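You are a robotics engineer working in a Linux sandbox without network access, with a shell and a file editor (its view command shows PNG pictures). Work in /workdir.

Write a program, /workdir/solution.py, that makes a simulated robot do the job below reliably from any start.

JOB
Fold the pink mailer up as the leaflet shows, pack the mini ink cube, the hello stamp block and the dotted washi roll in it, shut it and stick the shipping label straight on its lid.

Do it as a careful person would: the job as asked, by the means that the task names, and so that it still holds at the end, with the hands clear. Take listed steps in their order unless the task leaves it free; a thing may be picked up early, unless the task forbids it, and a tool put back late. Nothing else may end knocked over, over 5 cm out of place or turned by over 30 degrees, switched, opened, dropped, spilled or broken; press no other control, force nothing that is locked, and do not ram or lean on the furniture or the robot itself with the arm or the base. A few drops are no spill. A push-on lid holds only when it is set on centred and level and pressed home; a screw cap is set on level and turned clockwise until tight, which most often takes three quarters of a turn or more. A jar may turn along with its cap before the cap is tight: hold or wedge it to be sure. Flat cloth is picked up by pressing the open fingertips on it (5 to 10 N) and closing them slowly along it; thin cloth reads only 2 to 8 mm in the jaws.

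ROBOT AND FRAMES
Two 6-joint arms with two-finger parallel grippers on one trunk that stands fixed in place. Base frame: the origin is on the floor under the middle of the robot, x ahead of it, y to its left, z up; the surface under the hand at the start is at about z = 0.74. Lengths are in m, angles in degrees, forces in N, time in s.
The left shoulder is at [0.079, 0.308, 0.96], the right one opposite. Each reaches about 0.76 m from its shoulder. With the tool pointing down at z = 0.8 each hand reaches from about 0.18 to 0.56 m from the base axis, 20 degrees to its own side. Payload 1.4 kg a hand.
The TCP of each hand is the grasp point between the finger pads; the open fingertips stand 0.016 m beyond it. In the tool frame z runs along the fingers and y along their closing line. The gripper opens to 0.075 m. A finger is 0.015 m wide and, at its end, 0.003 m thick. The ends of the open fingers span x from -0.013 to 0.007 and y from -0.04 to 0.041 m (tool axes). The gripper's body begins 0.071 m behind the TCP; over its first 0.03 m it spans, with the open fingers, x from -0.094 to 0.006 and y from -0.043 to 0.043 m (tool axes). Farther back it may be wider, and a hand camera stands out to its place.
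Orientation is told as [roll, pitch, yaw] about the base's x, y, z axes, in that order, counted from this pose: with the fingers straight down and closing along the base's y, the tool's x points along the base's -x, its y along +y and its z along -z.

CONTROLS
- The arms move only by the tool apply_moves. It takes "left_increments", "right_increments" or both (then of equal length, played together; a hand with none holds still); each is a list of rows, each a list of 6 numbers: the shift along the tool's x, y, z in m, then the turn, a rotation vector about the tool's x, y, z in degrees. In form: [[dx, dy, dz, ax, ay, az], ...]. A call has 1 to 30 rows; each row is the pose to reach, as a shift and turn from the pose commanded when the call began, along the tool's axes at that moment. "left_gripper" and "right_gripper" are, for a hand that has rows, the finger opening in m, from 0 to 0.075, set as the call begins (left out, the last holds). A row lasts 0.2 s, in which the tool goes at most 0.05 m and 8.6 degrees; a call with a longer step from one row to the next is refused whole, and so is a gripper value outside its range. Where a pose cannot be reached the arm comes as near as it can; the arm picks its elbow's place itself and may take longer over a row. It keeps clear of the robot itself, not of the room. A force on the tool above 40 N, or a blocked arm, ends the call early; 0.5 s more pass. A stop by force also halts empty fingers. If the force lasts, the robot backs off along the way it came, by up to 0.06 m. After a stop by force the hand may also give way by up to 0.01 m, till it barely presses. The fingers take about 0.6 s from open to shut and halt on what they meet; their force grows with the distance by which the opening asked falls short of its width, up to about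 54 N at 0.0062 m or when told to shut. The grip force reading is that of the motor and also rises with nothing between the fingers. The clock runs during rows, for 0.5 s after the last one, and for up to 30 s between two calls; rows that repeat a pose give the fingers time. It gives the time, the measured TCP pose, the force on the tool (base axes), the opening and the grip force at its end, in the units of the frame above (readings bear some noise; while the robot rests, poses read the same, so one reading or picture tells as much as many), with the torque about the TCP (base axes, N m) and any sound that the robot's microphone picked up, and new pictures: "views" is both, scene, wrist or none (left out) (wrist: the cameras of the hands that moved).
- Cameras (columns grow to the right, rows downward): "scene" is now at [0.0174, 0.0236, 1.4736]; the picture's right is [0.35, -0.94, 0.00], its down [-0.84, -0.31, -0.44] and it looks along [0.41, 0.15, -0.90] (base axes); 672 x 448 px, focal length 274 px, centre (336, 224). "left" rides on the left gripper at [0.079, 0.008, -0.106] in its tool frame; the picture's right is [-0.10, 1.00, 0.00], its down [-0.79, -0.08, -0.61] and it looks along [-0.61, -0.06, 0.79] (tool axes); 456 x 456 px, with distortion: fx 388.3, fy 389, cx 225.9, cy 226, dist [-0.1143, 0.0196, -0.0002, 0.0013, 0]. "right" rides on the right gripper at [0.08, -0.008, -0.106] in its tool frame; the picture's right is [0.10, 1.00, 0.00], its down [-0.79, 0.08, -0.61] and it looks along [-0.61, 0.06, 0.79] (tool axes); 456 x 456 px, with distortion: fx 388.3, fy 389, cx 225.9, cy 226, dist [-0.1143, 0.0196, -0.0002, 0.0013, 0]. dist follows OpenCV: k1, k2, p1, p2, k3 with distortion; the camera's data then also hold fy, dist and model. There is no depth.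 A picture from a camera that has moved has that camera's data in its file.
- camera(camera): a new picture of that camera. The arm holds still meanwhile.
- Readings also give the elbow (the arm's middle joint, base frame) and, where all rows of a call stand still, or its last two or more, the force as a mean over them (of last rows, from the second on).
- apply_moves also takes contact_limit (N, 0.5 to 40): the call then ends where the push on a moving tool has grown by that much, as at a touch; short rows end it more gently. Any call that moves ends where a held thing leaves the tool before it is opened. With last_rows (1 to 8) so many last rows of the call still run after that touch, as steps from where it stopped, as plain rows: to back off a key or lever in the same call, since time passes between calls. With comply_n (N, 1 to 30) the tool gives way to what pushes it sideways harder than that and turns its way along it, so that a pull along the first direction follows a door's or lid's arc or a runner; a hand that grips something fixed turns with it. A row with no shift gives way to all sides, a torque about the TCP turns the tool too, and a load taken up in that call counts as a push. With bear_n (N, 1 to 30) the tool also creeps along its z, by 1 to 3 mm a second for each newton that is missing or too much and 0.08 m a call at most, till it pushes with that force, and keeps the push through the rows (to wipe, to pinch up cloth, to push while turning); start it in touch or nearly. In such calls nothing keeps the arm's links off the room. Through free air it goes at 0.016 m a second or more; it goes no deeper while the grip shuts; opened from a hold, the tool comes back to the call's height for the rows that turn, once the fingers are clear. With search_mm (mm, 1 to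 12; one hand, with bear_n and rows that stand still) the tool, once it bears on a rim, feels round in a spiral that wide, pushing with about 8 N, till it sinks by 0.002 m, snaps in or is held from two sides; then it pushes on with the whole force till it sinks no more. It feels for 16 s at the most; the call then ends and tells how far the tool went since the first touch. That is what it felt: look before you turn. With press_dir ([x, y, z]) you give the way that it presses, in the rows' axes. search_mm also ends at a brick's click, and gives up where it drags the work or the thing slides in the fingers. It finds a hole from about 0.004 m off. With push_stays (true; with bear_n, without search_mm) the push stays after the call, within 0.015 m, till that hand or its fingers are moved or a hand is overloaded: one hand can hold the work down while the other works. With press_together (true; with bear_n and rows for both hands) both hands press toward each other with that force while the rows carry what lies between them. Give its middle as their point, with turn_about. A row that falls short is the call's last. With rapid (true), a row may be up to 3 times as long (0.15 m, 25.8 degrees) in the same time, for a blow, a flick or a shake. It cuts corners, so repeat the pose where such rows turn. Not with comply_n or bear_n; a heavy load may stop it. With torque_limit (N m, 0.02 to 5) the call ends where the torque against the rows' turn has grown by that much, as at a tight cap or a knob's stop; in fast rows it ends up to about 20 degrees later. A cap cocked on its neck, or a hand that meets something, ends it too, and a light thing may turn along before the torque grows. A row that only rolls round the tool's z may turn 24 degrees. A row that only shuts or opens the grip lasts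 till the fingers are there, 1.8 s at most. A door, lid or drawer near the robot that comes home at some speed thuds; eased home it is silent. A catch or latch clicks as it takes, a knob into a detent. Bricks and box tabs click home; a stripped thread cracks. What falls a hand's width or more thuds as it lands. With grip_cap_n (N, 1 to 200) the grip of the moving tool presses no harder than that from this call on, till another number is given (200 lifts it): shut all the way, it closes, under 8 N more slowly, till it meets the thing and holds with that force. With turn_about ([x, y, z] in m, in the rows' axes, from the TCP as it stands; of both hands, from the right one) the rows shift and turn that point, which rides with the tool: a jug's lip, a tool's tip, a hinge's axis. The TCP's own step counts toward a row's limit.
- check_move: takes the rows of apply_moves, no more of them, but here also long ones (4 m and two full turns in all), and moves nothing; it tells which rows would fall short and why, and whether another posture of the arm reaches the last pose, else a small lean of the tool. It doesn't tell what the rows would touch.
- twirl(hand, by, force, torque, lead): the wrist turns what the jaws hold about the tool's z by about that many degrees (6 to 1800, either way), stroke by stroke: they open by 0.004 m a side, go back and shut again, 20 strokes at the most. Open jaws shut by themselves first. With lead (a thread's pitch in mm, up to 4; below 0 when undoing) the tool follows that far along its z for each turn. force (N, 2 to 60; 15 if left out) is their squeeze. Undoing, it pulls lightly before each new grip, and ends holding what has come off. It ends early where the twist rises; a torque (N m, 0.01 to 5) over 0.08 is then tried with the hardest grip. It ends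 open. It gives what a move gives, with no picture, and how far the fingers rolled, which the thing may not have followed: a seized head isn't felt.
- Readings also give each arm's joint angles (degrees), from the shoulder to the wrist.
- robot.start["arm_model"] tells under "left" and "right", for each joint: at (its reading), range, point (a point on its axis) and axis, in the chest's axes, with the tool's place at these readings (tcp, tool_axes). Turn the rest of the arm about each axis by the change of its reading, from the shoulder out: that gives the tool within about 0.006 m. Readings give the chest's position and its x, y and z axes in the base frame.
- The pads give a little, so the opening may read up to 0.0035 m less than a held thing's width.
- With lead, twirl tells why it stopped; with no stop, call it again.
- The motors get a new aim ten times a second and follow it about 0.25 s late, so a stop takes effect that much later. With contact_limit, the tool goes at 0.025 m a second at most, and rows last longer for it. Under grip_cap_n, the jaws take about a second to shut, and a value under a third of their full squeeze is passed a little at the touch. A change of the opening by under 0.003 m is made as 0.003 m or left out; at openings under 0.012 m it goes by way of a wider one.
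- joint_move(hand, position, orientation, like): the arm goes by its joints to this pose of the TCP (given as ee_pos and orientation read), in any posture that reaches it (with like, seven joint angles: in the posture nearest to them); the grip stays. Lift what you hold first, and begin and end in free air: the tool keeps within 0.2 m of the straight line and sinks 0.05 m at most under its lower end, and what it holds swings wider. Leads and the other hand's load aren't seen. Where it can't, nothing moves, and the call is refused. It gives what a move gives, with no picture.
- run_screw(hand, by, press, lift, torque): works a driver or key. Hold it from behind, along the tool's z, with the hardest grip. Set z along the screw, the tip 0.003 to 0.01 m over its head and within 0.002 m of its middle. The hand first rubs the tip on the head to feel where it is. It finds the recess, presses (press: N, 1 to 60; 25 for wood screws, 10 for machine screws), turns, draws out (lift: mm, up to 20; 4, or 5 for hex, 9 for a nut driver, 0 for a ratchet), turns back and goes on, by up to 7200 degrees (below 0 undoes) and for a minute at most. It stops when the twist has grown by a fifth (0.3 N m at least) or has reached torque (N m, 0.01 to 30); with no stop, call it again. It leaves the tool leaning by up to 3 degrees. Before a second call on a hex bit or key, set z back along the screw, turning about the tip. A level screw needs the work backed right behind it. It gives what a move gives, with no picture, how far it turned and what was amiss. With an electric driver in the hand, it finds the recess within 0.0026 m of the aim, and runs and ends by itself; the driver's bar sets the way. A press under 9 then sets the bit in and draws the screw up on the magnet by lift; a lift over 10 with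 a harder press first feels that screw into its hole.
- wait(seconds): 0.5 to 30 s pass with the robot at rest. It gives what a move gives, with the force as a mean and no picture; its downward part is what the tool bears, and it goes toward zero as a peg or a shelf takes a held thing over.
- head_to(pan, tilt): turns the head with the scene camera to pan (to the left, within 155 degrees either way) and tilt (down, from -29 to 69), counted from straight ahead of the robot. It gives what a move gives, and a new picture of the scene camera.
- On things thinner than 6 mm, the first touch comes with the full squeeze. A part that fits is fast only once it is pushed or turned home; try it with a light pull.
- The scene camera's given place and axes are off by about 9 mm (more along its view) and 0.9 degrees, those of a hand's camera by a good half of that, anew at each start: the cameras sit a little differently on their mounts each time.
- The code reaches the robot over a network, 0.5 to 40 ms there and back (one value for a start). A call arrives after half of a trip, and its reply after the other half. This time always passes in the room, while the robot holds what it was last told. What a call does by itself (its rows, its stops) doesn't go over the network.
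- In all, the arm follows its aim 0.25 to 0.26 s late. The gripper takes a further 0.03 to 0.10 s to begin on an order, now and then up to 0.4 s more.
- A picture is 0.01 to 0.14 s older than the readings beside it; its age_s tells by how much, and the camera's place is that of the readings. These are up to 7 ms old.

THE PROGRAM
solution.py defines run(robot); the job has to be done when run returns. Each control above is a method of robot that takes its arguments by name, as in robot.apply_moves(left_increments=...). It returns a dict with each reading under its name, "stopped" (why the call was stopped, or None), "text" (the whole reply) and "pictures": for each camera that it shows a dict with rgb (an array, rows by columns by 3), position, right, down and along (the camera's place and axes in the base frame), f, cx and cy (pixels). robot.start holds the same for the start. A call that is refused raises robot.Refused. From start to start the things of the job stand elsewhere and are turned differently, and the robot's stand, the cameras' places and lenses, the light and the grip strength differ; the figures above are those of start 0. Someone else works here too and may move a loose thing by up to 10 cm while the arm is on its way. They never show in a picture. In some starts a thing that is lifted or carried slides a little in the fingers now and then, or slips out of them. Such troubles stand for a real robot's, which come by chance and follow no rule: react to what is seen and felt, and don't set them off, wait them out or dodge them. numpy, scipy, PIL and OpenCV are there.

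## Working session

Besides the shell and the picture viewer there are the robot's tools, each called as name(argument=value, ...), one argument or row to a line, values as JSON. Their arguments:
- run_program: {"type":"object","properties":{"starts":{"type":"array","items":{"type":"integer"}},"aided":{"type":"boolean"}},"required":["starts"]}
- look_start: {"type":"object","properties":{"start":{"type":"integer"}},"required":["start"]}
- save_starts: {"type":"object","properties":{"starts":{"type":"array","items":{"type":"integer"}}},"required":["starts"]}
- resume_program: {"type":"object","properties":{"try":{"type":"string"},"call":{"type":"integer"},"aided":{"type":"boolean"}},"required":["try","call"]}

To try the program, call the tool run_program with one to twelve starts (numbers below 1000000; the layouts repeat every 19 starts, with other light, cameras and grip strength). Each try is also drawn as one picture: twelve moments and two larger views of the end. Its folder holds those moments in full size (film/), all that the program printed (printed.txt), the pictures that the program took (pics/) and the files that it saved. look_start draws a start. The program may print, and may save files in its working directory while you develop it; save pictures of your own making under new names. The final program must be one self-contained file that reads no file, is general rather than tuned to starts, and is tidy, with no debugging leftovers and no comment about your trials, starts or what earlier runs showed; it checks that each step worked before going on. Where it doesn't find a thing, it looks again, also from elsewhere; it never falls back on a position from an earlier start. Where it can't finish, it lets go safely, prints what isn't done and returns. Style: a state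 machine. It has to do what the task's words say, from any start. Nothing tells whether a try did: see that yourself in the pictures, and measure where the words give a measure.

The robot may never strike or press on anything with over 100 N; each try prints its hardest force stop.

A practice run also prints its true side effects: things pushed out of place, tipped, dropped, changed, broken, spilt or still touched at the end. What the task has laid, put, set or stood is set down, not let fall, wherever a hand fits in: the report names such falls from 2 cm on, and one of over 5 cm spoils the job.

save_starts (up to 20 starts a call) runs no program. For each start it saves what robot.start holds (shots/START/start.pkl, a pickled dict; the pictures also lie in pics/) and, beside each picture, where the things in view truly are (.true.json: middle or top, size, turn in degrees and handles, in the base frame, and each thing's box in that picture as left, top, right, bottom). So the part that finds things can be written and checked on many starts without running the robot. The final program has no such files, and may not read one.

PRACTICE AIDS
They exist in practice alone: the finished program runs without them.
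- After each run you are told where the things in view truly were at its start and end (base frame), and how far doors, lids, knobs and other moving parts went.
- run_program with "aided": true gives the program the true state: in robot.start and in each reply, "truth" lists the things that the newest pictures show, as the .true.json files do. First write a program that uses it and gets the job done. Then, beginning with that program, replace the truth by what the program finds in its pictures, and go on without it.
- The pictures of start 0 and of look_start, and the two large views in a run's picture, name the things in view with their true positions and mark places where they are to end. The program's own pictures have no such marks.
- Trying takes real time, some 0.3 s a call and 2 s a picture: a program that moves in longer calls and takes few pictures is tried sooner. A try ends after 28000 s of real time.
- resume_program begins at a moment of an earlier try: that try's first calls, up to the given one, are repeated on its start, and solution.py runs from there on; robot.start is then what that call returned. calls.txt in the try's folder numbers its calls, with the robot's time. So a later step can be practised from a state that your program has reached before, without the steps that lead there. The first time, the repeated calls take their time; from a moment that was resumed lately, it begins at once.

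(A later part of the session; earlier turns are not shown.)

```bash
cd /workdir && W=190 dev/lg 121.237 388 505 | awk 'NR<=200' | cut -c1-190 | grep -vE "travel|^\[[0-9]+\] let_go" | head -120
```

```text
[388] bend_far r[-56 -144 54] e[0.3 -0.8 0.3] F[0 1 -1] g0.0/43 W18/4 rfe:93
[391] look lrs box [345.1  11.1  -1.1] T346,12,-1 agr 0.96 25/130/214 front=90(90) back=89(89) lid=-1 lo=90(90) lt=81(92) li=98(87) lfe=90 lbe=90(89) lw=1~2(0) ro=0(1) rt=1~2(-0) ri=1~2(0) r
== 391 side_wall right f0 t=547.8
[394] look rs box [345.1  11.3  -1.2] T346,12,-1 agr 0.98 82/260 front=90(90) back=89(89) lid=-1(1) lo=90(90) lt=81(92) li=98 lfe=90 lbe=90 lw=1~2(0) ro=0(1) ri=1~2(0) rfe=88~4(93) rbe=94~6(
[395] curl_side_flap r[-24 -206 11] e[-1.6 -0.8 0.7] F[0 -0 -1] g0.0/43 W16/2 
[396] seat r[-24 -202 0] e[-2.3 -1.3 -1 ] F[0 -0 1] g0.0/43 W17/4 
[397] seat r[-23 -199 -1] e[-1.3 -2.3 -1.2] F[0 1 -2] g0.0/43 W15/5 
[398] seat r[-22 -195 -0] e[-0.2 0.9 -0.9] F[0 4 -2] g0.0/43 W15/6 
[399] curl_side_flap r[-22 -194 13] e[-0.3 0.7 0.3] F[0 4 -0] g0.0/43 W18/4 ro:3 rt:4 ri:4
[400] curl_side_flap r[-25 -203 14] e[-3.3 -1.8 -0.3] F[0 0 0] g0.0/44 W18/6 ro:0 rt:1 ri:1
[401] seat r[-23 -203 1] e[-0.7 -1.6 -0 ] F[0 0 -0] g0.0/44 W16/1 
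[402] seat r[-23 -197 -0] e[-0.8 -0.5 -0.7] F[0 1 -2] g0.0/44 W15/4 
[403] seat r[-23 -195 -0] e[-1 0.6 -1 ] F[0 5 -2] g0.0/43 W17/7 
[404] curl_side_flap r[-23 -155 56] e[-1.4 -1 0.1] F[0 2 -1] g0.0/44 W17/3 ro:1 rt:59 ri:15
[405] curl_side_flap r[-24 -207 39] e[-1.7 -4.1 -0.9] F[-0 1 0] g0.0/43 W18/4 ro:0 rt:27 ri:2
[408] look lrs box [345.2  11.4  -1. ] T346,12,-1 agr 0.95 27/78/258 front=90(90) back=89(89) lid=-1(1) lo=90(90) lt=81(92) li=98 lfe=90 lbe=90 lw=1~2(0) ro=1(0) rt=24~2(27) ri=2~2(2) rfe=88
[410] raise_side_wall r[-25 -203 12] e[-2.8 -2.1 0.1] F[0 1 -0] g0.0/43 W17/3 
[411] raise_side_wall r[-21 -121 75] e[1.1 -1.2 -0.4] F[-0 2 -1] g0.0/44 W17/5 ro:30 rt:63 ri:12 :T346,12,-1 z1 t0
[412] raise_side_wall r[-22 -115 75] e[0.2 -2.2 -1.8] F[-1 2 -0] g16.0/0 W18/2 ro:39 rt:68
[413] raise_side_wall r[-22 -107 72] e[0.2 -2 -2 ] F[-1 1 -0] g32.8/0 W17/2 ro:49 rt:72 ri:11
[414] raise_side_wall r[-24 -100 64] e[-1.6 -0.5 -2.1] F[-0 0 -0] g49.8/0 W15/3 ro:55 rt:79 ri:10
[415] raise_side_wall r[-24 -94 51] e[-1.4 -2.9 -3.6] F[-0 1 -0] g61.9/0 W15/4 ro:58 rt:91
[416] roll_side_wall r[-23 -67 55] e[-0.7 1.8 -0.8] F[-1 -0 2] g45.1/1 W17/4 ro:88 rt:73 ri:7 :T346,12,-1
[417] roll_side_wall r[-23 -67 51] e[-0.4 1.9 -0.6] F[-0 -0 -1] g45.1/0 W16/4 rt:84
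[418] roll_side_wall r[-23 -69 42] e[-0.6 -0 -1.1] F[-0 -0 -2] g38.9/1 W15/6 rt:99 ri:14
[419] roll_side_wall r[-23 -69 35] e[-0.3 2.5 0.7] F[0 -1 -3] g34.2/0 W16/4 ri:33 rfe:92 rbe:91
[420] roll_side_wall r[-22 -71 30] e[0.6 2.9 3.2] F[1 -1 -4] g28.0/1 W16/5 ro:89 rt:98 ri:48 rfe:91
[421] roll_side_wall r[-22 -73 27] e[0.9 2.6 3.4] F[1 -1 -3] g25.2/1 W18/2 ri:56 rfe:90 rbe:90
  call 422 apply_moves stopped in row 1 (right hand): the held thing left the tool; the commanded pose is now the measured one [0.4, 0.6, 0.5] [0.0, 0.0, 0.2]
[423] roll_side_wall r[-21 -78 27] e[1.4 1.9 6.8] F[1 0 -3] g15.1/1 W12/2 rt:76 ri:94 rfe:89 :T346,12,-1 z1 t0
[424] click_side_wall r[-20 -77 27] e[2.2 3.7 5.6] F[1 -1 -2] g15.1/0 W11/3 :T346,12,-1
[425] pinch r[-20 -79 27] e[2.2 1.8 5.4] F[1 -0 -2] g8.7/37 W13/4 ro:90 rt:70 ri:110 rfe:90 :T346,12,-1 z1 t0
  call 426 apply_moves {'right hand out of reach, approached as far as the arm can': "row 2 (row 2: the arm would meet the robot's body; short by 0.009 m and 2.0 degrees)"}
[426] click_side_wall r[-22 -79 25] e[0 0 0] F[0 0 0] g8.7/36 W12/7 rt:72 ri:109 :T346,12,-1
!! side_wall: a move was cut short (the arm would meet the robot's body)
== 426 side_wall right f1 t=589.7
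[430] back_off r[-31 -90 57] e[0.1 -2.6 0.3] F[0 0 -0] g29.7/0 W11/6 ro:62 rbe:87
[431] back_off r[-52 -95 87] e[-5.8 -9.7 -14.8] F[-1 -0 8] g29.7/0 W15/3 ro:51 rt:55 ri:62 rbe:86
[432] pinch l[-51 44 33] e[-1.3 2.7 -3.4] F[-0 0 -13] g2.8/34 W13/3 
[433] pinch_wall l[-51 44 33] e[-1.3 2.6 -3.4] F[-0 0 -13] g2.8/34 W14/2 
[437] raise_side_wall r[-24 -203 11] e[-1.7 -1.8 -0.4] F[0 0 0] g0.0/44 W13/2 
[438] raise_side_wall r[-24 -112 75] e[-1.9 7.7 -0 ] F[0 -0 1] g0.0/44 W14/1 
[439] raise_side_wall r[-26 -109 76] e[-3.3 3.8 -1.4] F[-0 0 0] g16.0/0 W14/3 
[440] raise_side_wall r[-27 -103 72] e[-4.8 1.9 -1.2] F[0 1 -1] g33.0/0 W15/3 
[441] raise_side_wall r[-28 -100 61] e[-5.6 -0.4 -4.7] F[-0 -1 1] g50.1/0 W14/2 
[442] raise_side_wall r[-30 -94 49] e[-7.1 -2.1 -5.8] F[-0 -0 1] g61.9/0 W13/3 
[443] roll_side_wall r[-27 -71 52] e[-4.3 -3 -3.9] F[0 1 1] g45.1/0 W13/3 ro:81 rt:54 rbe:89
[444] roll_side_wall r[-27 -75 46] e[-4.9 -6.6 -5.7] F[0 1 -1] g45.1/0 W13/2 ro:72 rt:56
[445] roll_side_wall r[-27 -73 43] e[-4.4 -3.8 -0.3] F[1 1 -5] g39.2/0 W12/7 ro:79 rt:47 ri:77 rbe:99
[446] roll_side_wall r[-26 -72 31] e[-3.7 -1.1 -4 ] F[0 -1 -1] g32.2/1 W13/3 back:90 ro:86 rt:59 ri:88 rbe:89
[447] roll_side_wall r[-26 -75 24] e[-3.8 -1.2 -2.5] F[0 -1 -1] g29.1/0 W10/4 ro:88 rt:70
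[448] roll_side_wall r[-25 -75 23] e[-2.6 0.2 -0.5] F[1 -1 -1] g25.2/0 W15/5 rt:72 ri:89
[449] roll_side_wall r[-24 -78 21] e[-1.8 1.3 1 ] F[1 -0 0] g13.7/1 W14/4 ro:89 ri:102 rfe:90
[450] click_side_wall r[-22 -78 23] e[-0 2.7 1.4] F[0 -1 1] g16.8/1 W12/4 rt:73 ri:99 rfe:89
[451] pinch r[-22 -79 22] e[0.4 1.7 1.1] F[0 -1 2] g8.7/36 W13/3 ro:90 rt:70 ri:110 rfe:90 rbe:90 :T346,13,-1
  call 452 apply_moves {'right hand out of reach, approached as far as the arm can': "row 2 (row 2: the arm would meet the robot's body; short by 0.008 m and 2.0 degrees)"}
[452] click_side_wall r[-23 -78 22] e[-0.2 5 1.9] F[-0 -1 -5] g8.7/35 W14/6 rt:71 ri:109
[453] click_side_wall r[-21 -77 28] e[1.9 3.6 9.7] F[1 -0 -2] g15.7/1 W15/6 ro:89 rt:68 ri:100 rfe:89 rbe:89
[454] pinch r[-21 -77 28] e[1.6 3.5 9.5] F[1 -0 -2] g13.7/34 W12/7 rt:69 ri:104 :T346,12,-1 z1 t0
[455] click_side_wall r[-22 -76 28] e[0.6 5.2 9.4] F[1 -1 -1] g15.4/2 W13/1 rt:71 ri:98 :T346,12,-1
[456] pinch r[-22 -77 28] e[0.6 4.1 9.4] F[1 -1 -2] g13.7/33 W11/3 rt:72 ri:101 :T346,12,-2
[457] click_side_wall r[-22 -77 28] e[0.6 4.1 9.3] F[1 -1 -2] g17.6/0 W14/1 
[458] pinch r[-22 -77 28] e[0.4 4.2 9.2] F[1 -1 -2] g13.7/32 W12/2 
  call 459 apply_moves {'right hand out of reach, approached as far as the arm can': "row 2 (row 2: the arm would meet the robot's body; short by 0.004 m and 1.0 degrees)"}
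[459] click_side_wall r[-22 -77 27] e[0.7 6.4 9.8] F[-1 -1 -3] g13.2/11 W12/7 rt:73 ri:100
[460] click_side_wall r[-24 -76 26] e[-1.7 4.4 10.7] F[-2 -3 8] g19.6/20 W11/13 rt:64 :T345,12,-2 z1 t0
[461] pinch r[-24 -77 26] e[-2 3.8 10.4] F[-2 -3 7] g19.3/33 W11/9 :T345,11,-2 z1 t0
[462] click_side_wall r[-24 -77 26] e[-2 3.8 10.4] F[-2 -3 7] g19.3/32 W11/9 
[463] pinch r[-24 -77 26] e[-2 3.8 10.4] F[-2 -3 7] g19.3/32 W12/10 
[464] click_side_wall r[-24 -77 26] e[-2.1 3.6 10.6] F[-2 -3 7] g19.3/33 W12/9 
[465] pinch r[-24 -77 26] e[-2.1 3.6 10.6] F[-2 -3 7] g19.3/32 W11/9 :T346,11,-2 z1 t0
  call 466 apply_moves {'right hand out of reach, approached as far as the arm can': "row 2 (row 2: the arm would meet the robot's body; short by 0.006 m and 1.0 degrees)"}
[466] click_side_wall r[-25 -77 26] e[-2.1 6.6 11.6] F[-4 -2 9] g19.3/5 W12/4 rt:66 ri:99 :T345,11,-2 z1 t0
[470] click_side_wall r[-22 -129 81] e[0.2 -45 1.9] F[-7 7 8] g30.2/0 W13/3 
[473] look lrs box [344.   10.9  -2.1] T345,11,-2 agr 0.92 24/32/230 front=90(90) back=89(90) lid=1 flap=1 lo=90(90) lt=81(92) li=98(87) lfe=90 lbe=90 lw=1~2(0) ro=50(52) rt=52~3(54) ri=62~4
[479] look lrs box [344.   10.3  -2.1] T345,11,-2 agr 0.82 19/118/255 front=89(90) back=89(90) lid=1(1) flap=1 lo=89(90) lt=81(92) li=98(87) lfe=90(89) lbe=90(89) lw=1~2(0) ro=52 rt=52~4 ri=
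!! side_wall: the right outer fold does not hold
== 479 side_wall right f2 t=646.3
[480] back_off r[0 -227 124] e[0.8 -1.1 0.1] F[-0 0 -0] g75.0/0 W13/3 
[481] pinch l[-51 43 32] e[-1.9 2.2 -4.8] F[-0 1 -11] g2.8/27 W13/4 
[482] pinch_wall l[-51 43 32] e[-1.8 2.2 -5 ] F[-0 1 -11] g2.8/27 W13/2 
[485] raise_side_wall r[-23 -202 12] e[-1.4 -0.7 0.4] F[0 0 -1] g0.0/44 W15/3 
[486] raise_side_wall r[-21 -112 77] e[1.4 7.9 2 ] F[-0 -0 -0] g0.0/44 W15/3 
[487] raise_side_wall r[-24 -109 78] e[-1.6 4.2 0.6] F[0 0 -1] g16.0/0 W15/2 
[488] raise_side_wall r[-25 -104 72] e[-3 1.3 -1.3] F[0 0 -1] g33.0/0 W14/3 
[489] raise_side_wall r[-29 -100 62] e[-6.2 -1.1 -3.5] F[0 1 -1] g50.1/0 W14/4 back:89
[490] raise_side_wall r[-29 -94 49] e[-6.2 -2.3 -6.1] F[-1 -1 2] g61.9/0 W13/2 
[491] roll_side_wall r[-27 -69 51] e[-4.8 -0.7 -5 ] F[-1 -1 3] g45.4/0 W13/7 ro:84
[492] roll_side_wall r[-28 -74 44] e[-5.2 -5.6 -7.4] F[-1 -0 2] g45.1/1 W12/2 ro:72 rt:56 ri:64
[493] roll_side_wall r[-27 -72 42] e[-4.6 -3.1 -1.6] F[1 0 -4] g39.2/0 W14/6 ro:79 rt:48 ri:78 rbe:91
[494] roll_side_wall r[-27 -71 31] e[-4.3 -0.3 -3.9] F[0 -1 -1] g34.2/0 W13/3 ro:86 rt:58 ri:86 rbe:89
[495] roll_side_wall r[-26 -75 23] e[-3.7 -1.3 -3.4] F[0 -1 -0] g30.5/0 W14/3 ro:88 rt:70 ri:88
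[496] roll_side_wall r[-26 -74 23] e[-3.2 1.2 -1 ] F[1 -1 -1] g25.5/0 W15/3 rt:71 ri:90
[497] roll_side_wall r[-24 -78 21] e[-1.9 1.6 0.9] F[0 -0 1] g16.2/0 W15/3 back:91 ro:89 rt:72 ri:100 :T346,11,-2
[498] click_side_wall r[-23 -77 23] e[-0.4 3.7 1.8] F[0 -1 1] g16.2/1 W15/4 ri:99
[499] pinch r[-23 -79 23] e[-0.4 1.8 2 ] F[0 -1 1] g8.7/36 W13/3 ro:90 rt:70 ri:110 rfe:90 rbe:90 :T346,12,-2
  call 500 apply_moves {'right hand out of reach, approached as far as the arm can': "row 2 (row 2: the arm would meet the robot's body; short by 0.015 m and 4.0 degrees)"}
[500] click_side_wall r[-24 -79 23] e[0 0 0] F[0 0 0] g8.7/35 W13/4 rt:71 ri:109
!! side_wall: a move was cut short (the arm would meet the robot's body)
== 500 side_wall right f3 t=673.8
  call 502 apply_moves {'right hand out of reach, approached as far as the arm can': "row 1 (row 1: the arm can't take that pose from this posture; short by 0.0 m and 3.0 degrees)"}
[504] back_off r[-36 -95 56] e[-2.2 -4 -1.6] F[-0 1 0] g29.7/1 W13/4 ro:50 rt:56 ri:66
[505] back_off r[-58 -101 95] e[-6.7 -9.4 -8.2] F[-0 0 3] g29.7/0 W13/2 back:93 rt:55 ri:64
```

```bash
cd /workdir && cat src/50_motion.py; cat dev/mv.py
```

```text
# ---------------------------------------------------------------------------------------------
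# Moving the arms

JOINT_DRAG = vec(0.28, 0.68, 0.54, 0.36, 0.48, 0.38)  # degrees by which friction holds a joint back
JOINT_GIVE = np.degrees(1 / vec(80, 80, 80, 10, 10, 10))  # degrees per N m
ROW_TIME = 0.2


def in_steps(paths, shift, twist):
    """Splits the legs of equally long paths alike, so that no step is longer than given."""
    steps = {hand: [] for hand in paths}
    for leg in range(len(next(iter(paths.values()))) - 1):
        spans = np.array([apart(poses[leg], poses[leg + 1]) for poses in paths.values()])
        count = max(1, int(np.ceil((spans / (shift, twist)).max() - 0.05)))
        for hand, poses in paths.items():
            steps[hand] += [blend(poses[leg], poses[leg + 1], (k + 1) / count) for k in range(count)]
    return steps


def shortfall(reply):
    """Why a move fell well short, if it did."""
    for reason, length, angle in re.findall(r"([^:;(]*);? short by ([\d.]+) m and ([\d.]+) degrees", reply["text"]):
        if float(length) > 0.008 or float(angle) > 6:
            return reason.strip() or "out of reach"
    return None


def tip_levers(hand, q):
    chain = Chain(hand, q)
    return chain.levers(chain.pose[:3, 3]) / 1000


def give_for(hand, q, push):
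    """How far the joints are told to go beyond q for the sake of a push."""
    return tip_levers(hand, q) @ push * (JOINT_GIVE + JOINT_FLEX)


class Arm:
    """What one arm has been told."""

    def __init__(self, hand, reply):
        self.hand = hand
        self.goal = read_joints(reply, hand)
        self.command = read_pose(reply, hand)
        self.heading = np.zeros(6)
        self.trim = np.zeros(6)
        self.push = np.zeros(3)
        self.in_step = False

    def give(self):
        return give_for(self.hand, self.goal, self.push)


class Body:
    """Moves the fingertips along true paths, allowing for the arms' errors, friction and give."""

    def __init__(self, robot, tracker):
        self.robot, self.tracker, self.reply = robot, tracker, robot.start
        self.arms = {hand: Arm(hand, self.reply) for hand in HANDS}
        self.greens = dict.fromkeys((*HANDS, "scene"), MAT_COLOUR)
        self.clicked = False

    # -- readings

    def note(self, reply):
        self.reply = reply
        self.clicked |= "click" in str(reply.get("heard"))

    def chain(self, hand, q):
        return true_chain(hand, q, self.tracker.errors(hand), self.arms[hand].heading[0])

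    def torques(self, hand):
        arm = self.arms[hand]
        return (arm.goal + arm.give() - read_joints(self.reply, hand)) / JOINT_GIVE

    def force(self, hand):
        """What the fingertips exert, told from how far the soft joints are held back."""
        levers = tip_levers(hand, self.arms[hand].goal)
        return np.linalg.solve(levers.T * JOINT_GIVE @ levers, levers.T * JOINT_GIVE @ self.torques(hand))

    def joints(self, hand):
        return read_joints(self.reply, hand) - JOINT_FLEX * self.torques(hand)

    def pose(self, hand):
        """Where the hand is."""
        return self.chain(hand, self.joints(hand)).pose

    def goal(self, hand):
        """Where the hand was last sent."""
        return true_chain(hand, self.arms[hand].goal, self.tracker.errors(hand)).pose

    def gap(self, hand):
        return 1000 * self.reply[hand + "_finger_gap"]

    def view(self, name):
        picture = self.robot.camera(camera=name)["pictures"][name]
        view = View(name, picture, {hand: self.joints(hand) for hand in HANDS},
                    {hand: self.arms[hand].heading[0] for hand in HANDS}, {hand: self.gap(hand) for hand in HANDS})
        self.greens[name] = view.balance(self.greens[name])
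        self.tracker.aim(view)
        return view

    def joints_for(self, hand, pose):
        """The joint readings at which the hand truly has a pose, and their room to the limits.
        Where the wrist would be just past a limit, it stays inside and the hand leans a little instead."""
        asked, errors = pose, self.tracker.errors(hand)
        for _ in range(3):
            q, room = solve_arm(hand, asked)
            asked = Chain(hand, q).pose @ inverse(true_chain(hand, q, errors).pose) @ pose
        q, room = solve_arm(hand, asked)
        wrist = np.clip(q[3:], *(JOINT_RANGE[3:] + (3, -3)).T)
        if not 0 < np.abs(wrist - q[3:]).max() < 24:
            return q, room
        q[3:] = wrist
        for _ in range(5):
            chain = true_chain(hand, q, errors)
            levers = np.radians(chain.levers(chain.pose[:3, 3])[:3])
            q[:3] += levers @ np.linalg.solve(levers.T @ levers + 0.1 * np.eye(3), (pose - chain.pose)[:3, 3])
        return solve_arm(hand, Chain(hand, q).pose)

    def reaching(self, hand, pose):
        q, room = self.joints_for(hand, pose)
        require(room >= 1, f"the {hand} hand cannot reach {pose[:3, 3].round()}")
        return q

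    # -- commands

    def command_for(self, hand, q, push):
        """The pose to ask for, so that the joints come to q and the fingertips exert push."""
        arm = self.arms[hand]
        heading = np.clip(arm.heading + (q - arm.goal) / 0.06, -1, 1)
        arm.trim *= (1 - np.abs(heading - arm.heading) / 2) * np.exp(-np.abs(q - arm.goal) / 3)
        arm.goal, arm.heading, arm.push = q, heading, push
        lead = JOINT_DRAG * heading + arm.trim + arm.give()
        lead[0] += JOINT_PLAY[0] * heading[0]
        return Chain(hand, q + lead).pose

    def send(self, commands, grips=None, **options):
        """Plays lists of commanded poses, one a row. Card that slides in the fingers only interrupts them, and so does
        one jolt to a hand that holds the mailer down, as from card that snaps into place."""
        to_tcp = frame(-TIP_BEYOND_TCP * EZ)
        holding = [hand for hand, arm in self.arms.items() if hand not in commands and norm(arm.push) > 10]
        excuses = 6 * ["left the tool"] + [f"({hand} hand): the force" for hand in holding]
        while len(next(iter(commands.values()))):
            commands = in_steps({hand: [self.arms[hand].command] + poses for hand, poses in commands.items()}, 46, 8)
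            arguments = dict(options)
            for hand, poses in commands.items():
                back = inverse(self.arms[hand].command @ to_tcp)
                steps = [back @ pose @ to_tcp for pose in poses[:30]]
                arguments[hand + "_increments"] = [[*(step[:3, 3] / 1000).tolist(), *rotvec_of(step[:3, :3]).tolist()]
                                                   for step in steps]
                if hand in (grips or {}):
                    arguments[hand + "_gripper"] = float(np.clip(grips[hand], 0, OPEN)) / 1000
            try:
                self.note(self.robot.apply_moves(**arguments))
                problem = self.reply["stopped"] or shortfall(self.reply)
            except self.robot.Refused as refusal:
                problem = str(refusal)
            excuse = problem and next((words for words in excuses if words in problem), None)
            if excuse:
                excuses.remove(excuse)
                done = int(re.search(r"row (\d+)", problem + " row 1").group(1)) - 1
                for hand, arm in self.arms.items():
                    commands.setdefault(hand, [arm.command] * len(poses))
                    arm.command = read_pose(self.reply, hand)
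            elif problem:
                for hand in HANDS if self.reply["stopped"] else commands:
                    self.arms[hand] = Arm(hand, self.reply)
                raise Trouble(f"a move was cut short ({problem})")
            else:
                done = 30
                for hand, poses in commands.items():
                    self.arms[hand].command = poses[:30][-1]
            commands = {hand: poses[done:] for hand, poses in commands.items()}

    def play(self, joint_paths, pushes=None, grips=None, **options):
        """Plays joint paths together; a hand's push changes evenly to its new value."""
        count = max(len(path) for path in joint_paths.values())
        commands = {}
        for hand, path in joint_paths.items():
            path = list(path) + [path[-1]] * (count - len(path))
            push = np.asarray((pushes or {}).get(hand, np.zeros(3)), float)
            if push.ndim == 1:
                old = self.arms[hand].push
                push = [old + (push - old) * min(1.0, (k + 1) / min(count, 2)) for k in range(count)]
            commands[hand] = [self.command_for(hand, q, push[min(k, len(push) - 1)]) for k, q in enumerate(path)]
        self.send(commands, grips, **options)

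    def move(self, hand, *poses, speed=60.0, push=(0, 0, 0), gap=None, **options):
        """Leads a hand straight through poses."""
        steps = in_steps({hand: [self.goal(hand), *poses]}, speed * ROW_TIME, min(6.0, speed / 8))[hand]
        self.play({hand: [self.reaching(hand, pose) for pose in steps]}, {hand: push},
                  None if gap is None else {hand: gap}, **options)

    def grip(self, hand, gap, **options):
        """Sets the fingers' opening and waits for them."""
        self.send({hand: [self.arms[hand].command] * 2}, {hand: gap}, **options)

    def settle(self, hand):
        """Trims the command until a free hand is where it was sent."""
        for _ in range(3):
            if apart(self.pose(hand), self.goal(hand))[0] <= 0.7:
                return
            arm = self.arms[hand]
            miss = arm.goal - read_joints(self.reply, hand)
            miss[0] += JOINT_PLAY[0] * arm.heading[0]
            turned_back = (miss * arm.heading < 0) & (np.abs(miss) > 0.08)
            arm.trim = np.where(turned_back, 0, arm.trim + miss)
            arm.heading = np.where(turned_back, np.sign(miss), arm.heading)
            self.play({hand: [arm.goal]})

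    def get_in_step(self, hand):
        """Makes the commanded pose known again by naming it outright. Needs free air."""
        pose = read_pose(self.reply, hand)
        position = (place(pose, -TIP_BEYOND_TCP * EZ) + MAT_HEIGHT * EZ) / 1000
        try:
            self.note(self.robot.joint_move(hand=hand, position=position.tolist(),
                                            orientation=list(self.reply[hand + "_orientation"]),
                                            like=self.reply[hand + "_joint angles"]))
        except self.robot.Refused:
            return
        self.arms[hand] = Arm(hand, self.reply)
        self.arms[hand].command, self.arms[hand].in_step = pose, True

    def swing(self, targets, grips=None, speed=130.0):
        """Takes free hands to poses by turning their joints evenly."""
        ends, count = {}, 1
        for hand, pose in targets.items():
            if not self.arms[hand].in_step:
                self.get_in_step(hand)
            ends[hand] = self.reaching(hand, pose)
            poses = [Chain(hand, q).pose for q in np.linspace(self.arms[hand].goal, ends[hand], 9)]
            spans = np.array([apart(a, b) for a, b in zip(poses, poses[1:])])
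            count = max(count, int(np.ceil(8 * (spans / (speed * ROW_TIME, 6.5)).max())))
        shares = np.r_[np.arange(1, count), count - 0.4, count - 0.1, count] / count
        self.play({hand: self.arms[hand].goal + np.outer(shares, q - self.arms[hand].goal) for hand, q in ends.items()},
                  grips=grips)


"""mv.py RUN FROM TO [x,y,z] : a tool point's place per move"""
import sys,glob,pickle
from lib import *
def moves(d):
    f=open(d+'/moves.pkl','rb')
    while True:
        try: yield pickle.load(f)
        except EOFError: return
def rundir(r): r=str(r); return glob.glob('/workdir/runs/%03d_%s'%(int(r.split('.')[0]),'start'+r.split('.')[1] if '.' in r else '*'))[0]
def tracker_at(d,n):
    fs=sorted(glob.glob(d+'/u*.pkl')); fs=[f for f in fs if int(f[-8:-4])<=n] or fs[:1]
    return unplain(pickle.load(open(fs[-1],'rb'))['post'])
if __name__=='__main__':
    d=rundir(sys.argv[1]); at=vec(*map(float,sys.argv[4].split(','))) if len(sys.argv)>4 else vec(0,0,0)
    for n,w,h,a,q,wf in moves(d):
        if int(sys.argv[2])<=n<=int(sys.argv[3]):
            a=unplain(a); tr=tracker_at(d,n); B=inverse(tr.box); tq=(a.goal+a.give()-q)/JOINT_GIVE
            P=true_chain(h,q-JOINT_FLEX*tq,tr.errors(h),a.heading[0]).pose; Gp=true_chain(h,a.goal,tr.errors(h)).pose
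            print(n,w,h,place(B@P,at),place(B@Gp,at),'dq',(q-a.goal).round(2),'hd',a.heading,wf)
```

```bash
cd /workdir && sed -n 120,234p src/10_geometry.py
```

```text
    return np.stack(np.meshgrid(*axes, indexing="ij"), axis=-1).reshape(-1, len(axes)).astype(float)


def between(value, *rows):
    """Interpolates in a table whose first column is the argument."""
    table = np.array(rows, float)
    return [np.interp(value, table[:, 0], column) for column in table.T[1:]]


def stance(point, camera_side, *leans, at=(0, 0, 0)):
    """A hand pose with the tool's point `at` on a point: fingers down and camera to a compass side,
    then the wrist leant by each (angle, compass side) in turn."""
    rotation = turn((camera_side + 180) * EZ) @ DOWN
    for lean, towards in leans:
        rotation = turn(lean * vec(-sin(towards), cos(towards), 0)) @ rotation
    return frame(point, rotation) @ frame(-vec(*at))


def to_world(position):
    return 1000 * np.asarray(position, float) - MAT_HEIGHT * EZ


# ---------------------------------------------------------------------------------------------
# Kinematics. A hand's pose has the tool's axes and its origin midway between the fingers' ends.

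SHOULDER = {hand: vec(60, 300 * SIDE[hand], 960 - MAT_HEIGHT) for hand in HANDS}
JOINT_RANGE = np.array([[-148, 173], [-88, 118], [2, 175], [-88, 88], [2, 178], [-118, 118]], float)
LINKS = vec(20, 264, np.hypot(245, 60), 74, 0)
FOREARM_BEND = atan2(60, 245)
WRIST_TO_TIP = vec(44, 0, 166.3 + TIP_BEYOND_TCP)
LINK_MASS = (1.47, 0.98, 0.47, 0.4, 0.8)
JOINT_FLEX = vec(0.04, 0.04, 0.05, 0.4, 0.4, 0.4)  # degrees per N m
JOINT_PLAY = vec(0.16, 0, 0, 0.08, 0.09, 0)


class Chain:
    """An arm at given joint angles: the joints' points and axes and the hand's pose."""

    def __init__(self, hand, q, links=LINKS, mount=np.eye(4)):
        sense = -SIDE[hand]
        out = vec(cos(q[0]), sense * sin(q[0]), 0)
        across = vec(-out[1], out[0], 0)
        pitch = q[1] + q[2] + q[3]
        slopes = vec(90, q[1], q[1] + q[2] - FOREARM_BEND, pitch, pitch + 90)
        ways = np.outer(sin(slopes), out) + np.outer(cos(slopes), EZ)
        steps = ways[:4] * links[:4, None]
        steps[0] += links[4] * across
        points = SHOULDER[hand] + np.cumsum([np.zeros(3), *steps, np.zeros(3)], axis=0)
        z = ways[3] * sin(q[4]) + sense * across * cos(q[4])
        x = ways[4] * cos(q[5]) + sense * cross(z, ways[4]) * sin(q[5])
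        rotation = np.array([x, cross(z, x), z]).T
        self.points = place(mount, points)
        self.axes = np.array([sense * EZ, across, across, across, sense * ways[4], sense * z]) @ mount[:3, :3].T
        self.ways = np.array([*ways[:4], across]) @ mount[:3, :3].T
        self.pose = mount @ frame(points[5] + rotation @ WRIST_TO_TIP, rotation)

    def levers(self, point):
        """Motion of a point of the hand in mm per radian of each joint."""
        return np.cross(self.axes, point - self.points)

    def gravity(self):
        """Torque of the arm's weight on each joint in N m."""
        p, z = self.points, self.pose[:3, 2]
        centres = np.array([(p[1] + p[2]) / 2, (p[2] + p[3]) / 2, 0.2 * p[3] + 0.8 * p[4], p[4] + 5 * z, p[4] + 80 * z])
        torque = np.zeros(6)
        for joint in range(1, 6):
            moment = np.dot(LINK_MASS[joint - 1:], centres[joint - 1:] - p[joint])
            torque[joint] = cross(moment, -0.00981 * EZ) @ self.axes[joint]
        return torque


def solve_arm(hand, pose):
    """Joint angles of the nominal arm for a pose, and how far they stay inside its limits."""
    sense = -SIDE[hand]
    x, z = pose[:3, 0], pose[:3, 2]
    wrist = pose[:3, 3] - pose[:3, :3] @ WRIST_TO_TIP - SHOULDER[hand]
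    swing = atan2(wrist[1], wrist[0])
    out = vec(cos(swing), sin(swing), 0)
    sideways = np.degrees(np.arcsin(np.clip(z[1] * out[0] - z[0] * out[1], -1, 1)))
    pitch = atan2(z @ out, z[2]) % 360
    reach, rise = wrist @ out - LINKS[0] - LINKS[3] * sin(pitch), wrist[2] - LINKS[3] * cos(pitch)
    upper, fore, span = LINKS[1], LINKS[2], np.hypot(reach, rise)
    bend = np.degrees(np.arccos(np.clip((span ** 2 - upper ** 2 - fore ** 2) / (2 * upper * fore), -1, 1)))
    lift = atan2(reach, rise) - atan2(fore * sin(bend), upper + fore * cos(bend))
    unrolled = out * cos(pitch) - EZ * sin(pitch)
    roll = atan2(cross(unrolled, x) @ z, unrolled @ x)
    elbow = bend + FOREARM_BEND
    q = vec(sense * swing, lift, elbow, pitch - lift - elbow, 90 - sense * sideways, sense * roll)
    return q, min((q - JOINT_RANGE[:, 0]).min(), (JOINT_RANGE[:, 1] - q).min(), upper + fore - span)


def read_pose(reply, hand):
    rotation = Rotation.from_euler("xyz", reply[hand + "_orientation"], degrees=True).as_matrix() @ DOWN
    return frame(to_world(reply[hand + "_ee_pos"]) + TIP_BEYOND_TCP * rotation[:, 2], rotation)


def read_joints(reply, hand):
    """Joint angles, refined by the position reading, which has finer steps than they have."""
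    q = (np.delete(reply[hand + "_joint angles"], 2) * 3 + solve_arm(hand, read_pose(reply, hand))[0]) / 4
    chain = Chain(hand, q)
    tcp = place(chain.pose, -TIP_BEYOND_TCP * EZ)
    levers = np.radians(chain.levers(tcp))
    miss = to_world(reply[hand + "_ee_pos"]) - tcp
    return q + levers @ np.linalg.solve(levers.T @ levers + np.eye(3), miss)


def true_chain(hand, q, errors, swing=0.0):
    """The real arm at read joint angles; swing is the way (-1 to 1) the first joint last went."""
    load = Chain(hand, q).gravity()
    play = np.tanh(20 * load)
    play[0] = -swing
    mount = frame(errors[0:3]) @ about(SHOULDER[hand], errors[3:6])
    return Chain(hand, q + errors[6:12] + JOINT_FLEX * load + JOINT_PLAY * play, LINKS + errors[12:17], mount)
```

```bash
cd /workdir && dev/py dev/build.py lib && grep -n "def clearance" -B32 -A14 src/*.py | cut -d- -f2- | cut -c1-150 | head -80; grep -n "BASE_PLATE =" src/*.py; sed -n 426,427p runs/121_start237/calls.txt | cut -c1-900
```

```text
36-    outward = SIDE[hand] * chain.axes[4]
37-    knuckle = p[2] + 60 * turn(-(90 - FOREARM_BEND) * across) @ chain.ways[2]
38-    return [(p[4] + 30 * outward, p[4] + 102 * outward, 33), (p[3] + 10 * outward, p[4] + 10 * outward, 42),
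39-            (p[3] - 45 * across, p[3] + 45 * across, 36), (knuckle, p[3], 40),
40-            (knuckle - 52 * across, knuckle + 52 * across, 42), (p[2] - 52 * across, p[2] + 52 * across, 42),
41-            (p[1], p[2], 42)]
42-
43-
44-def arm_lumps(hand, chain, gap):
45-    return hand_lumps(hand, chain.pose, gap) + [drum(*part) for part in arm_drums(hand, chain)]
46-
47-
48-def skin(lumps, step):
49-    """Points spread over the faces of convex lumps."""
50-    clouds = []
51-    for lump in lumps:
52-        count = int(norm(np.ptp(lump, axis=0)) / step) + 1
53-        shares = lattice(range(count + 1), range(count + 1)) / count
54-        shares = np.c_[shares, 1 - shares.sum(axis=1)]
55-        clouds.append((shares[shares[:, 2] > -1e-9] @ lump[ConvexHull(lump).simplices]).reshape(-1, 3))
56-    points = np.vstack(clouds)
57-    return points[np.unique((points / (0.7 * step)).round(), axis=0, return_index=True)[1]]
58-
59-
60-@functools.cache
61-def hand_shape(hand, gap):
62-    """The planes that bound the hand's lumps, where each lump's planes begin, and the lumps' corners."""
63-    lumps = hand_lumps(hand, np.eye(4), gap)
64-    planes = [np.unique(ConvexHull(lump).equations.round(5), axis=0) for lump in lumps]
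65-    return np.vstack(planes), np.cumsum([0] + [len(part) for part in planes[:-1]]), np.vstack(lumps)
66-
67-
src/30_vision.py:68:def clearance(hand, chain, gap, points):
69-    """About how far the hand and the forearm are from the nearest of the points, up to 30 mm."""
70-    planes, firsts, _ = hand_shape(hand, round(gap))
71-    points = points[norm(points - chain.points[4]) < 260]
72-    local = place(inverse(chain.pose), points)
73-    local = local[(np.abs(local - (0, 0, -105)) < (130, 100, 140)).all(axis=1)]
74-    gaps = np.maximum.reduceat(local @ planes[:, :3].T + planes[:, 3], firsts, axis=1)
75-    least = gaps.min(initial=30)
76-    for a, b, radius in arm_drums(hand, chain)[:4]:
77-        along = (points - a) @ unit(b - a)
78-        beside = norm(points - a - np.outer(along, unit(b - a))) - radius
79-        least = np.maximum(np.maximum(-along, along - norm(b - a)), beside).min(initial=least)
80-    return least
81-
82-
src/30_vision.py:13:BASE_PLATE = ((-75, 152), (-425, 425), (55, 146))
426 589.7 s apply_moves
427 590.5 s apply_moves
```

```bash
cd /workdir && cat > dev/clk.py <<'E'
"""clk.py RUN... : least clearance of the commanded pose from base and other arm, per stroke"""
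import sys,glob,pickle,collections
from lib import *
from mv import moves
base=skin([lattice(*BASE_PLATE)],8)
want=sys.argv[1].split(',')
for r in sys.argv[2:]:
  for d in sorted(glob.glob('/workdir/runs/%03d_start%s'%(int(r.split('.')[0]),r.split('.')[1] if '.' in r else '*'))):
    last={}; out=collections.OrderedDict()
    for n,w,h,a,q,wf in moves(d):
        a=unplain(a); qc=solve_arm(h,a.command)[0]; last[h]=(qc,q)
        if not any(x in w for x in want) or OTHER[h] not in last: continue
        c=Chain(h,qc); o=OTHER[h]
        cb=clearance(h,c,10,base); co=clearance(h,c,10,skin(arm_lumps(o,Chain(o,last[o][0]),3),10)); cm=clearance(h,c,10,skin(arm_lumps(o,Chain(o,last[o][1]),3),10))
        k=(w.split('/')[-1],h[0]); out[k]=np.minimum(out.get(k,(99,99,99)),(cb,co,cm))
        if '.' in r: print(n,w,h,'%.0f %.0f %.0f'%(cb,co,cm),qc)
    print(d[-12:],' '.join('%s%s'%(k[0][:5]+k[1],np.round(v).astype(int)) for k,v in out.items()))
E
dev/py dev/clk.py click_side 121.237 | head -50; dev/py dev/clk.py click_side 121 118
```

```text
321 side_wall/click_side_wall left 30 30 30 [ 37.3  21.9 126.4  15.8 100.3  33.3]
322 click_side_wall/pinch left 30 30 30 [ 37.3  21.9 126.4  15.8 100.3  33.3]
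323 side_wall/click_side_wall left 30 30 30 [ 37.3  21.9 126.4  15.8 100.3  33.3]
324 click_side_wall/pinch left 30 30 30 [ 37.3  21.9 126.4  15.8 100.3  33.3]
325 side_wall/click_side_wall left 25 30 17 [ 43.1  30.9 117.4  28.2 109.4  36.9]
326 click_side_wall/let_go left 30 30 10 [ 43.2  29.4 116.4  27.8 110.3  36.7]
327 click_side_wall/let_go left 30 30 10 [ 43.2  29.4 116.4  27.8 110.3  36.7]
328 click_side_wall/let_go left 30 30 27 [ 42.6  22.  113.1  37.2 110.2  36.2]
329 side_wall/click_side_wall left 30 30 30 [ 42.4  19.8 111.   41.5 110.1  36. ]
424 side_wall/click_side_wall right 17 30 30 [ 45.2  21.7 124.9  14.9 106.   43.9]
425 click_side_wall/pinch right 17 30 30 [ 45.2  21.7 124.9  14.9 106.   43.9]
426 side_wall/click_side_wall right 16 30 30 [ 46.3  22.6 123.4  16.3 106.   44.4]
450 side_wall/click_side_wall right 17 30 30 [ 45.2  21.7 124.9  14.9 106.   43.9]
451 click_side_wall/pinch right 17 30 30 [ 45.2  21.7 124.9  14.9 106.   43.9]
452 side_wall/click_side_wall right 9 27 2 [ 50.3  31.8 114.4  29.7 113.2  47.5]
453 side_wall/click_side_wall right 18 30 30 [ 45.2  22.2 125.1  14.3 106.   43.9]
454 click_side_wall/pinch right 18 30 30 [ 45.2  22.2 125.1  14.3 106.   43.9]
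455 side_wall/click_side_wall right 18 30 30 [ 45.2  22.2 125.1  14.3 106.   43.9]
456 click_side_wall/pinch right 18 30 30 [ 45.2  22.2 125.1  14.3 106.   43.9]
457 side_wall/click_side_wall right 18 30 30 [ 45.2  22.2 125.1  14.3 106.   43.9]
458 click_side_wall/pinch right 18 30 30 [ 45.2  22.2 125.1  14.3 106.   43.9]
459 side_wall/click_side_wall right 9 28 1 [ 50.3  32.2 114.6  29.  113.2  47.4]
460 side_wall/click_side_wall right 17 30 30 [ 45.2  22.7 125.3  13.6 106.   43.9]
461 click_side_wall/pinch right 17 30 30 [ 45.2  22.7 125.3  13.6 106.   43.9]
462 side_wall/click_side_wall right 17 30 30 [ 45.2  22.7 125.3  13.6 106.   43.9]
463 click_side_wall/pinch right 17 30 30 [ 45.2  22.7 125.3  13.6 106.   43.9]
464 side_wall/click_side_wall right 17 30 30 [ 45.2  22.7 125.3  13.6 106.   43.9]
465 click_side_wall/pinch right 17 30 30 [ 45.2  22.7 125.3  13.6 106.   43.9]
466 side_wall/click_side_wall right 9 28 -1 [ 50.3  32.6 114.9  28.4 113.2  47.4]
467 click_side_wall/let_go right 15 21 14 [ 50.4  31.  113.8  27.6 114.5  47.3]
468 click_side_wall/let_go right 15 21 14 [ 50.4  31.  113.8  27.6 114.5  47.3]
469 click_side_wall/let_go right 27 30 22 [ 49.3  23.6 110.6  36.8 114.4  46.4]
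470 side_wall/click_side_wall right 30 30 26 [ 49.3  21.4 108.6  41.  114.3  46.3]
498 side_wall/click_side_wall right 15 30 30 [ 45.6  21.5 125.3  15.3 106.3  45.2]
499 click_side_wall/pinch right 15 30 30 [ 45.6  21.5 125.3  15.3 106.3  45.2]
500 side_wall/click_side_wall right 13 30 30 [ 46.8  22.7 124.1  16.1 106.1  45.8]
524 side_wall/click_side_wall right 15 30 30 [ 45.6  21.5 125.3  15.3 106.3  45.2]
525 click_side_wall/pinch right 15 30 30 [ 45.6  21.5 125.3  15.3 106.3  45.2]
526 side_wall/click_side_wall right 13 30 30 [ 46.9  22.5 124.3  16.  106.1  45.8]
550 side_wall/click_side_wall right 15 30 30 [ 45.6  21.5 125.3  15.3 106.3  45.2]
551 click_side_wall/pinch right 15 30 30 [ 45.6  21.5 125.3  15.3 106.3  45.2]
552 side_wall/click_side_wall right 13 30 30 [ 46.8  22.8 124.2  15.7 106.4  45.8]
576 side_wall/click_side_wall right 15 30 30 [ 45.6  21.5 125.3  15.3 106.3  45.2]
577 click_side_wall/pinch right 15 30 30 [ 45.6  21.5 125.3  15.3 106.3  45.2]
578 side_wall/click_side_wall right 7 28 3 [ 50.6  31.7 114.5  30.2 113.4  48.8]
579 side_wall/click_side_wall right 15 30 30 [ 45.6  21.9 125.5  14.6 106.3  45.2]
580 click_side_wall/pinch right 15 30 30 [ 45.6  21.9 125.5  14.6 106.3  45.2]
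581 side_wall/click_side_wall right 15 30 30 [ 45.6  21.9 125.5  14.6 106.3  45.2]
582 click_side_wall/pinch right 15 30 30 [ 45.6  21.9 125.5  14.6 106.3  45.2]
583 side_wall/click_side_wall right 15 30 30 [ 45.6  21.9 125.5  14.6 106.3  45.2]
121_start234 clickl[17 12 11] pinchl[24 30 30] let_gl[23 16  5] clickr[27  8  3] pinchr[30 30 30] let_gr[30  6  2]
121_start235 clickl[20 22 11] pinchl[30 30 30] let_gl[28 28  3] clickr[23 11 -5] pinchr[30 30 30] let_gr[29  7  5]
121_start236 clickl[23  6  8] pinchl[30 30 30] let_gl[29  8  3] clickr[19  7  2] pinchr[27 30 30] let_gr[25 10  2]
121_start237 clickl[25 30 17] pinchl[30 30 30] let_gl[30 30 10] clickr[ 7 27 -1] pinchr[15 30 30] let_gr[12 21 14]
121_start239 clickl[23 30 11] pinchl[30 30 30] let_gl[29 30  4] clickr[12 21 -3] pinchr[21 30 30] let_gr[18 14 13]
121_start240 clickl[28 30 27] pinchl[30 30 30] let_gl[30 30 30] clickr[ 20  15 -11] pinchr[29 30 30] let_gr[25 18  5]
121_start241 clickl[25 30 10] pinchl[30 30 30] let_gl[30 30  3] clickr[17 16  0] pinchr[23 30 30] let_gr[22 13 15]
121_start242 clickl[27 19 12] pinchl[30 30 30] let_gl[30 23  4] clickr[28  8  6] pinchr[30 30 30] let_gr[30 11  7]
121_start243 clickl[27 14  4] pinchl[30 30 30] let_gl[30 16 10] clickr[14 20 14] pinchr[25 30 30] let_gr[22 25  7]
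121_start244 clickl[24 30 13] pinchl[30 30 30] let_gl[29 30  8] clickr[16 27 -1] pinchr[24 30 30] let_gr[21 21 13]
121_start245 clickl[24 30 15] pinchl[30 30 30] let_gl[30 30 10] clickr[20 26 -5] pinchr[29 30 30] let_gr[24 23 12]
121_start246 clickl[30 30 15] pinchl[30 30 30] let_gl[30 30  9] clickr[30 16  5] pinchr[30 30 30] let_gr[30 12 14]
118_start223 clickl[25 18 14] pinchl[30 30 30] let_gl[30 22  8] clickr[25 13  6] pinchr[30 30 30] let_gr[30 11  7]
118_start224 clickl[30 20  7] pinchl[30 30 30] let_gl[30 23  8] clickr[19 15 15] pinchr[28 30 30] let_gr[26 21 12]
118_start225 clickl[30 30 18] pinchl[30 30 30] let_gl[30 30 13] clickr[22 23 -3] pinchr[29 30 30] let_gr[27 18 11]
118_start226 clickl[24 30 16] pinchl[30 30 30] let_gl[30 30 12] clickr[16 28 -8] pinchr[24 30 30] let_gr[20 23 12]
118_start227 clickl[30 30 15] pinchl[30 30 30] let_gl[30 30 11] clickr[30 21  3] pinchr[30 30 30] let_gr[30 17 18]
118_start228 clickl[23 30 30] pinchl[30 30 30] let_gl[29 30 28] clickr[21 12 -8] pinchr[28 30 30] let_gr[25 30  1]
118_start229 clickl[24 22  9] pinchl[30 30 30] let_gl[29 25  1] clickr[21 12  2] pinchr[30 30 30] let_gr[27  6  6]
118_start230 clickl[22 30 23] pinchl[29 30 30] let_gl[28 30 19] clickr[18 24 -7] pinchr[25 30 30] let_gr[22 23  6]
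118_start231 clickl[18 30  6] pinchl[28 30 30] let_gl[25 30  1] clickr[16 22 -9] pinchr[26 30 30] let_gr[22 17  6]
118_start232 clickl[21 30  7] pinchl[30 30 30] let_gl[30 30  7] clickr[27 22 -9] pinchr[30 30 30] let_gr[30 19  1]
118_start233 clickl[25 16  4] pinchl[30 30 30] let_gl[30 10 12] clickr[25 21 10] pinchr[30 30 30] let_gr[30 24  7]
118_start238 clickr[23 25 13] pinchr[28 30 30] let_gr[29 29  7] clickl[30 17  3] pinchl[30 30 30] let_gl[30 11 13]
```

```bash
cd /workdir && cat > dev/clk2.py <<'E'
import sys,glob,pickle,collections
from lib import *
from mv import moves,tracker_at
base=skin([lattice(*BASE_PLATE)],8); base=base[base[:,0]>100]
res=collections.defaultdict(list)
for r in sys.argv[1:]:
  for d in sorted(glob.glob('/workdir/runs/%03d_start*'%int(r))):
    out={}
    for n,w,h,a,q,wf in moves(d):
        P=a['command']
        if P[0,3]>400: continue
        cb=clearance(h,Chain(h,solve_arm(h,P)[0]),10,base)
        k=w; out[k]=min(out.get(k,99),cb)
    for k,v in out.items(): res[k].append((round(v),d[-3:]))
for k,v in sorted(res.items(),key=lambda kv:min(kv[1])):
    if min(v)[0]<20: print(k,len(v),' '.join('%d:%s'%x for x in sorted(v)[:9] if x[0]<22))
E
dev/py dev/clk2.py 117 118 121; grep -h "robot's body" runs/11[78]_*/log.txt runs/121_*/log.txt | grep -c call;  grep "robot's body" runs/11[78]_*/log.txt runs/121_*/log.txt | grep call | grep -v 237 | sed -E 's/runs.(.*).log.txt: +call ([0-9]+) [a-z_]+ ..(left|right).*"row/\1 \2 \3/' | cut -c1-150
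```

```text
leave_label 32 2:237 7:239 11:231 12:243 12:244 12:245 13:226 14:211 14:220
drag/feel_into_slot 29 5:231 12:235 20:212
pack/pick 28 6:239 18:220
recover/back_off 16 6:239 12:237
side_wall/click_side_wall 32 7:237 12:239 14:243 16:226 16:231 16:244 17:234 17:241 18:211
pick/travel 32 7:239 13:230 14:211 20:220 20:221 21:244
transfer/pick 24 7:245 8:211 8:226 8:230 12:220 13:239 14:243 15:224 16:233
pick/settle 32 7:245 8:230 9:226 10:211 15:239 16:220 16:224 17:233 17:243
pack/carry 32 8:219 8:238 18:231 20:220 20:228 20:235 21:232 21:237
settle/settle 32 9:219 14:234 15:228 16:215 18:230 18:231 19:212 19:241 19:244
lift_front/lift_front_wall 32 9:219 10:234 12:215 13:228 13:231 16:238 17:230 18:211 18:212
lift_front_wall/pinch 32 9:219 14:234 16:215 18:228 18:231 19:212 19:241 21:213 21:222
side_wall/raise_side_wall 32 9:237 11:219 15:239 16:238 17:241 18:226 18:234 18:243 19:244
side_wall/roll_side_wall 32 9:237 15:239 17:219 17:226 18:241 18:243 18:244 19:211 19:230
feel_into_slot/settle 27 10:231 13:235 20:212
pick/carry 30 10:245 12:226 13:211 14:230 21:233 21:240
stand_ear/pry_front_ear 32 11:219 18:234 20:238 21:215
feel_into_slot/travel 25 11:231 12:235 20:212
travel/travel 32 12:219 19:234 20:237 20:238
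transfer/put_down 16 12:219 16:238
click_side_wall/let_go 32 12:237 18:239 20:226 21:244
transfer/carry 23 13:211 13:219 14:230 19:238 21:233 21:240 21:245
back_off/let_go 2 13:237
click_side_wall/pinch 32 15:237 21:239
put_down/settle 32 16:219 21:238
put_back/carry 2 16:238 17:219
stand_ear/stand_front_ear 32 18:219
make_room/put_aside 7 18:219
put_back/put_down 2 19:238
15
117_start219 597 right 9 (row 9: the arm would meet the robot's body; short by 0.015 m and 5.0 degrees)"}
118_start224 42 right 12 (row 12: the arm would meet the robot's body; short by 0.006 m and 1.0 degrees)"}
118_start238 587 right 8 (row 8: the arm would meet the robot's body; short by 0.016 m and 5.0 degrees)"}
121_start239 493 left 1 (row 1: the arm would meet the robot's body; short by 0.013 m and 2.0 degrees)"}
121_start243 42 right 11 (row 11: the arm would meet the robot's body; short by 0.01 m and 2.0 degrees)"}
```

```bash
cd /workdir && for s in 237 239 243; do echo $s; grep -E "^==|look" runs/121_start$s/log.txt | awk '/^==/{st=$3} /look/{if(st!=last){print st,$0; last=st}}' | sed -E 's/ agr.*//; s/look [a-z]+ box//' | tr -s ' ' | head -16 | tr '\n' ';'; echo; done
```

```text
237
survey [6] [382.5 -11.4 0.7] T394,2,1;calibrate [28] [398. -0.7 0.9] T394,2,1;square_up [102] [393. -0.3 0.8] T394,2,1;raise_lid [129] [346. 12.1 -0.9] T347,12,-1 z1 t0;stand_ear [165] [346.3 11.9 -1. ] T347,12,-1;lift_front [195] [346.3 11.8 -1.1] T347,12,-1;stand_back [217] [346.2 11.4 -1.1] T348,12,-1;first_back_ear [242] [346.3 11.9 -1. ] T347,12,-1;stand_front [267] [345.8 11.8 -0.8] T347,12,-1;side_wall [292] [347.4 12.4 -0.7] T348,12,-1;seat_wall [338] [347.1 11.6 -0.8] T348,12,-1;other_ears [355] [347.2 12. -1. ] T349,12,-1;side_wall [394] [345.1 11.3 -1.2] T346,12,-1;seat_wall [607] [345.3 11.1 -2.8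] T345,12,-2 z1 t0;pack [625] [345.1 12.7 -1.6] T346,13,-2;wing [751] [344.6 12.3 -1.2] T346,13,-2;
239
survey [6] [325.9 -75.5 -7. ] T319,-81,-7;calibrate [28] [321.3 -78. -7.2] T319,-81,-7;square_up [107] [315.6 -80.5 -7.3] T319,-81,-7;raise_lid [130] [339.4 16. -0.7] T343,15,0;square_up [167] [339.8 15.4 -0.9] T343,15,-1;stand_ear [194] [352.2 13.5 -1.7] T355,13,-1;lift_front [229] [352.3 13.3 -1.7] T355,13,-1;stand_back [253] [351.6 13. -1.8] T355,13,-1;first_back_ear [278] [351.5 13.5 -1.6] T354,13,-1;stand_front [304] [351.7 13.5 -1.6] T354,13,-1;side_wall [330] [352.8 13.9 -1.4] T356,13,-1;seat_wall [374] [352.9 13. -1.2] T356,13,-1;other_ears [392] [352.8 13.8 -1.4] T356,13,-1;side_wall [429] [351.8 13.5 -1.8] T355,13,-1;seat_wall [473] [352.4 14.6 -1.8] T355,14,-1;pack [490] [352.5 14.2 -1.4] T355,14,-1;
243
survey [6] [ 430.5 -48.5 -148.8] T424,-52,-149;calibrate [28] [ 429.8 -46.9 -148.6] T424,-52,-149;square_up [142] [ 419.4 -52.7 -149.2] T424,-52,-149;raise_lid [163] [338.8 -34.1 -1.5] T343,-34,-1;square_up [199] [338.8 -34.8 -2. ] T343,-35,-2;stand_ear [225] [352. -61.4 -0.8] T356,-62,-1;lift_front [253] [351.9 -61.7 -0.9] T356,-62,-1;stand_back [275] [351.9 -62.2 -0.9] T356,-62,-1;first_back_ear [300] [351.9 -61.9 -0.7] T355,-62,-1;stand_front [327] [351.2 -61.8 -0.8] T355,-62,0;side_wall [354] [352.4 -61.8 -0.5] T356,-62,0;seat_wall [405] [352.7 -61.8 -0.4] T356,-62,0;other_ears [423] [352.4 -62. -0.6] T356,-62,0;side_wall [460] [352.4 -61.4 -0.5] T356,-62,0;seat_wall [504] [352.9 -60.3 -1. ] T356,-61,0;pack [521] [353.1 -60.5 -0.4] T356,-61,0;
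```

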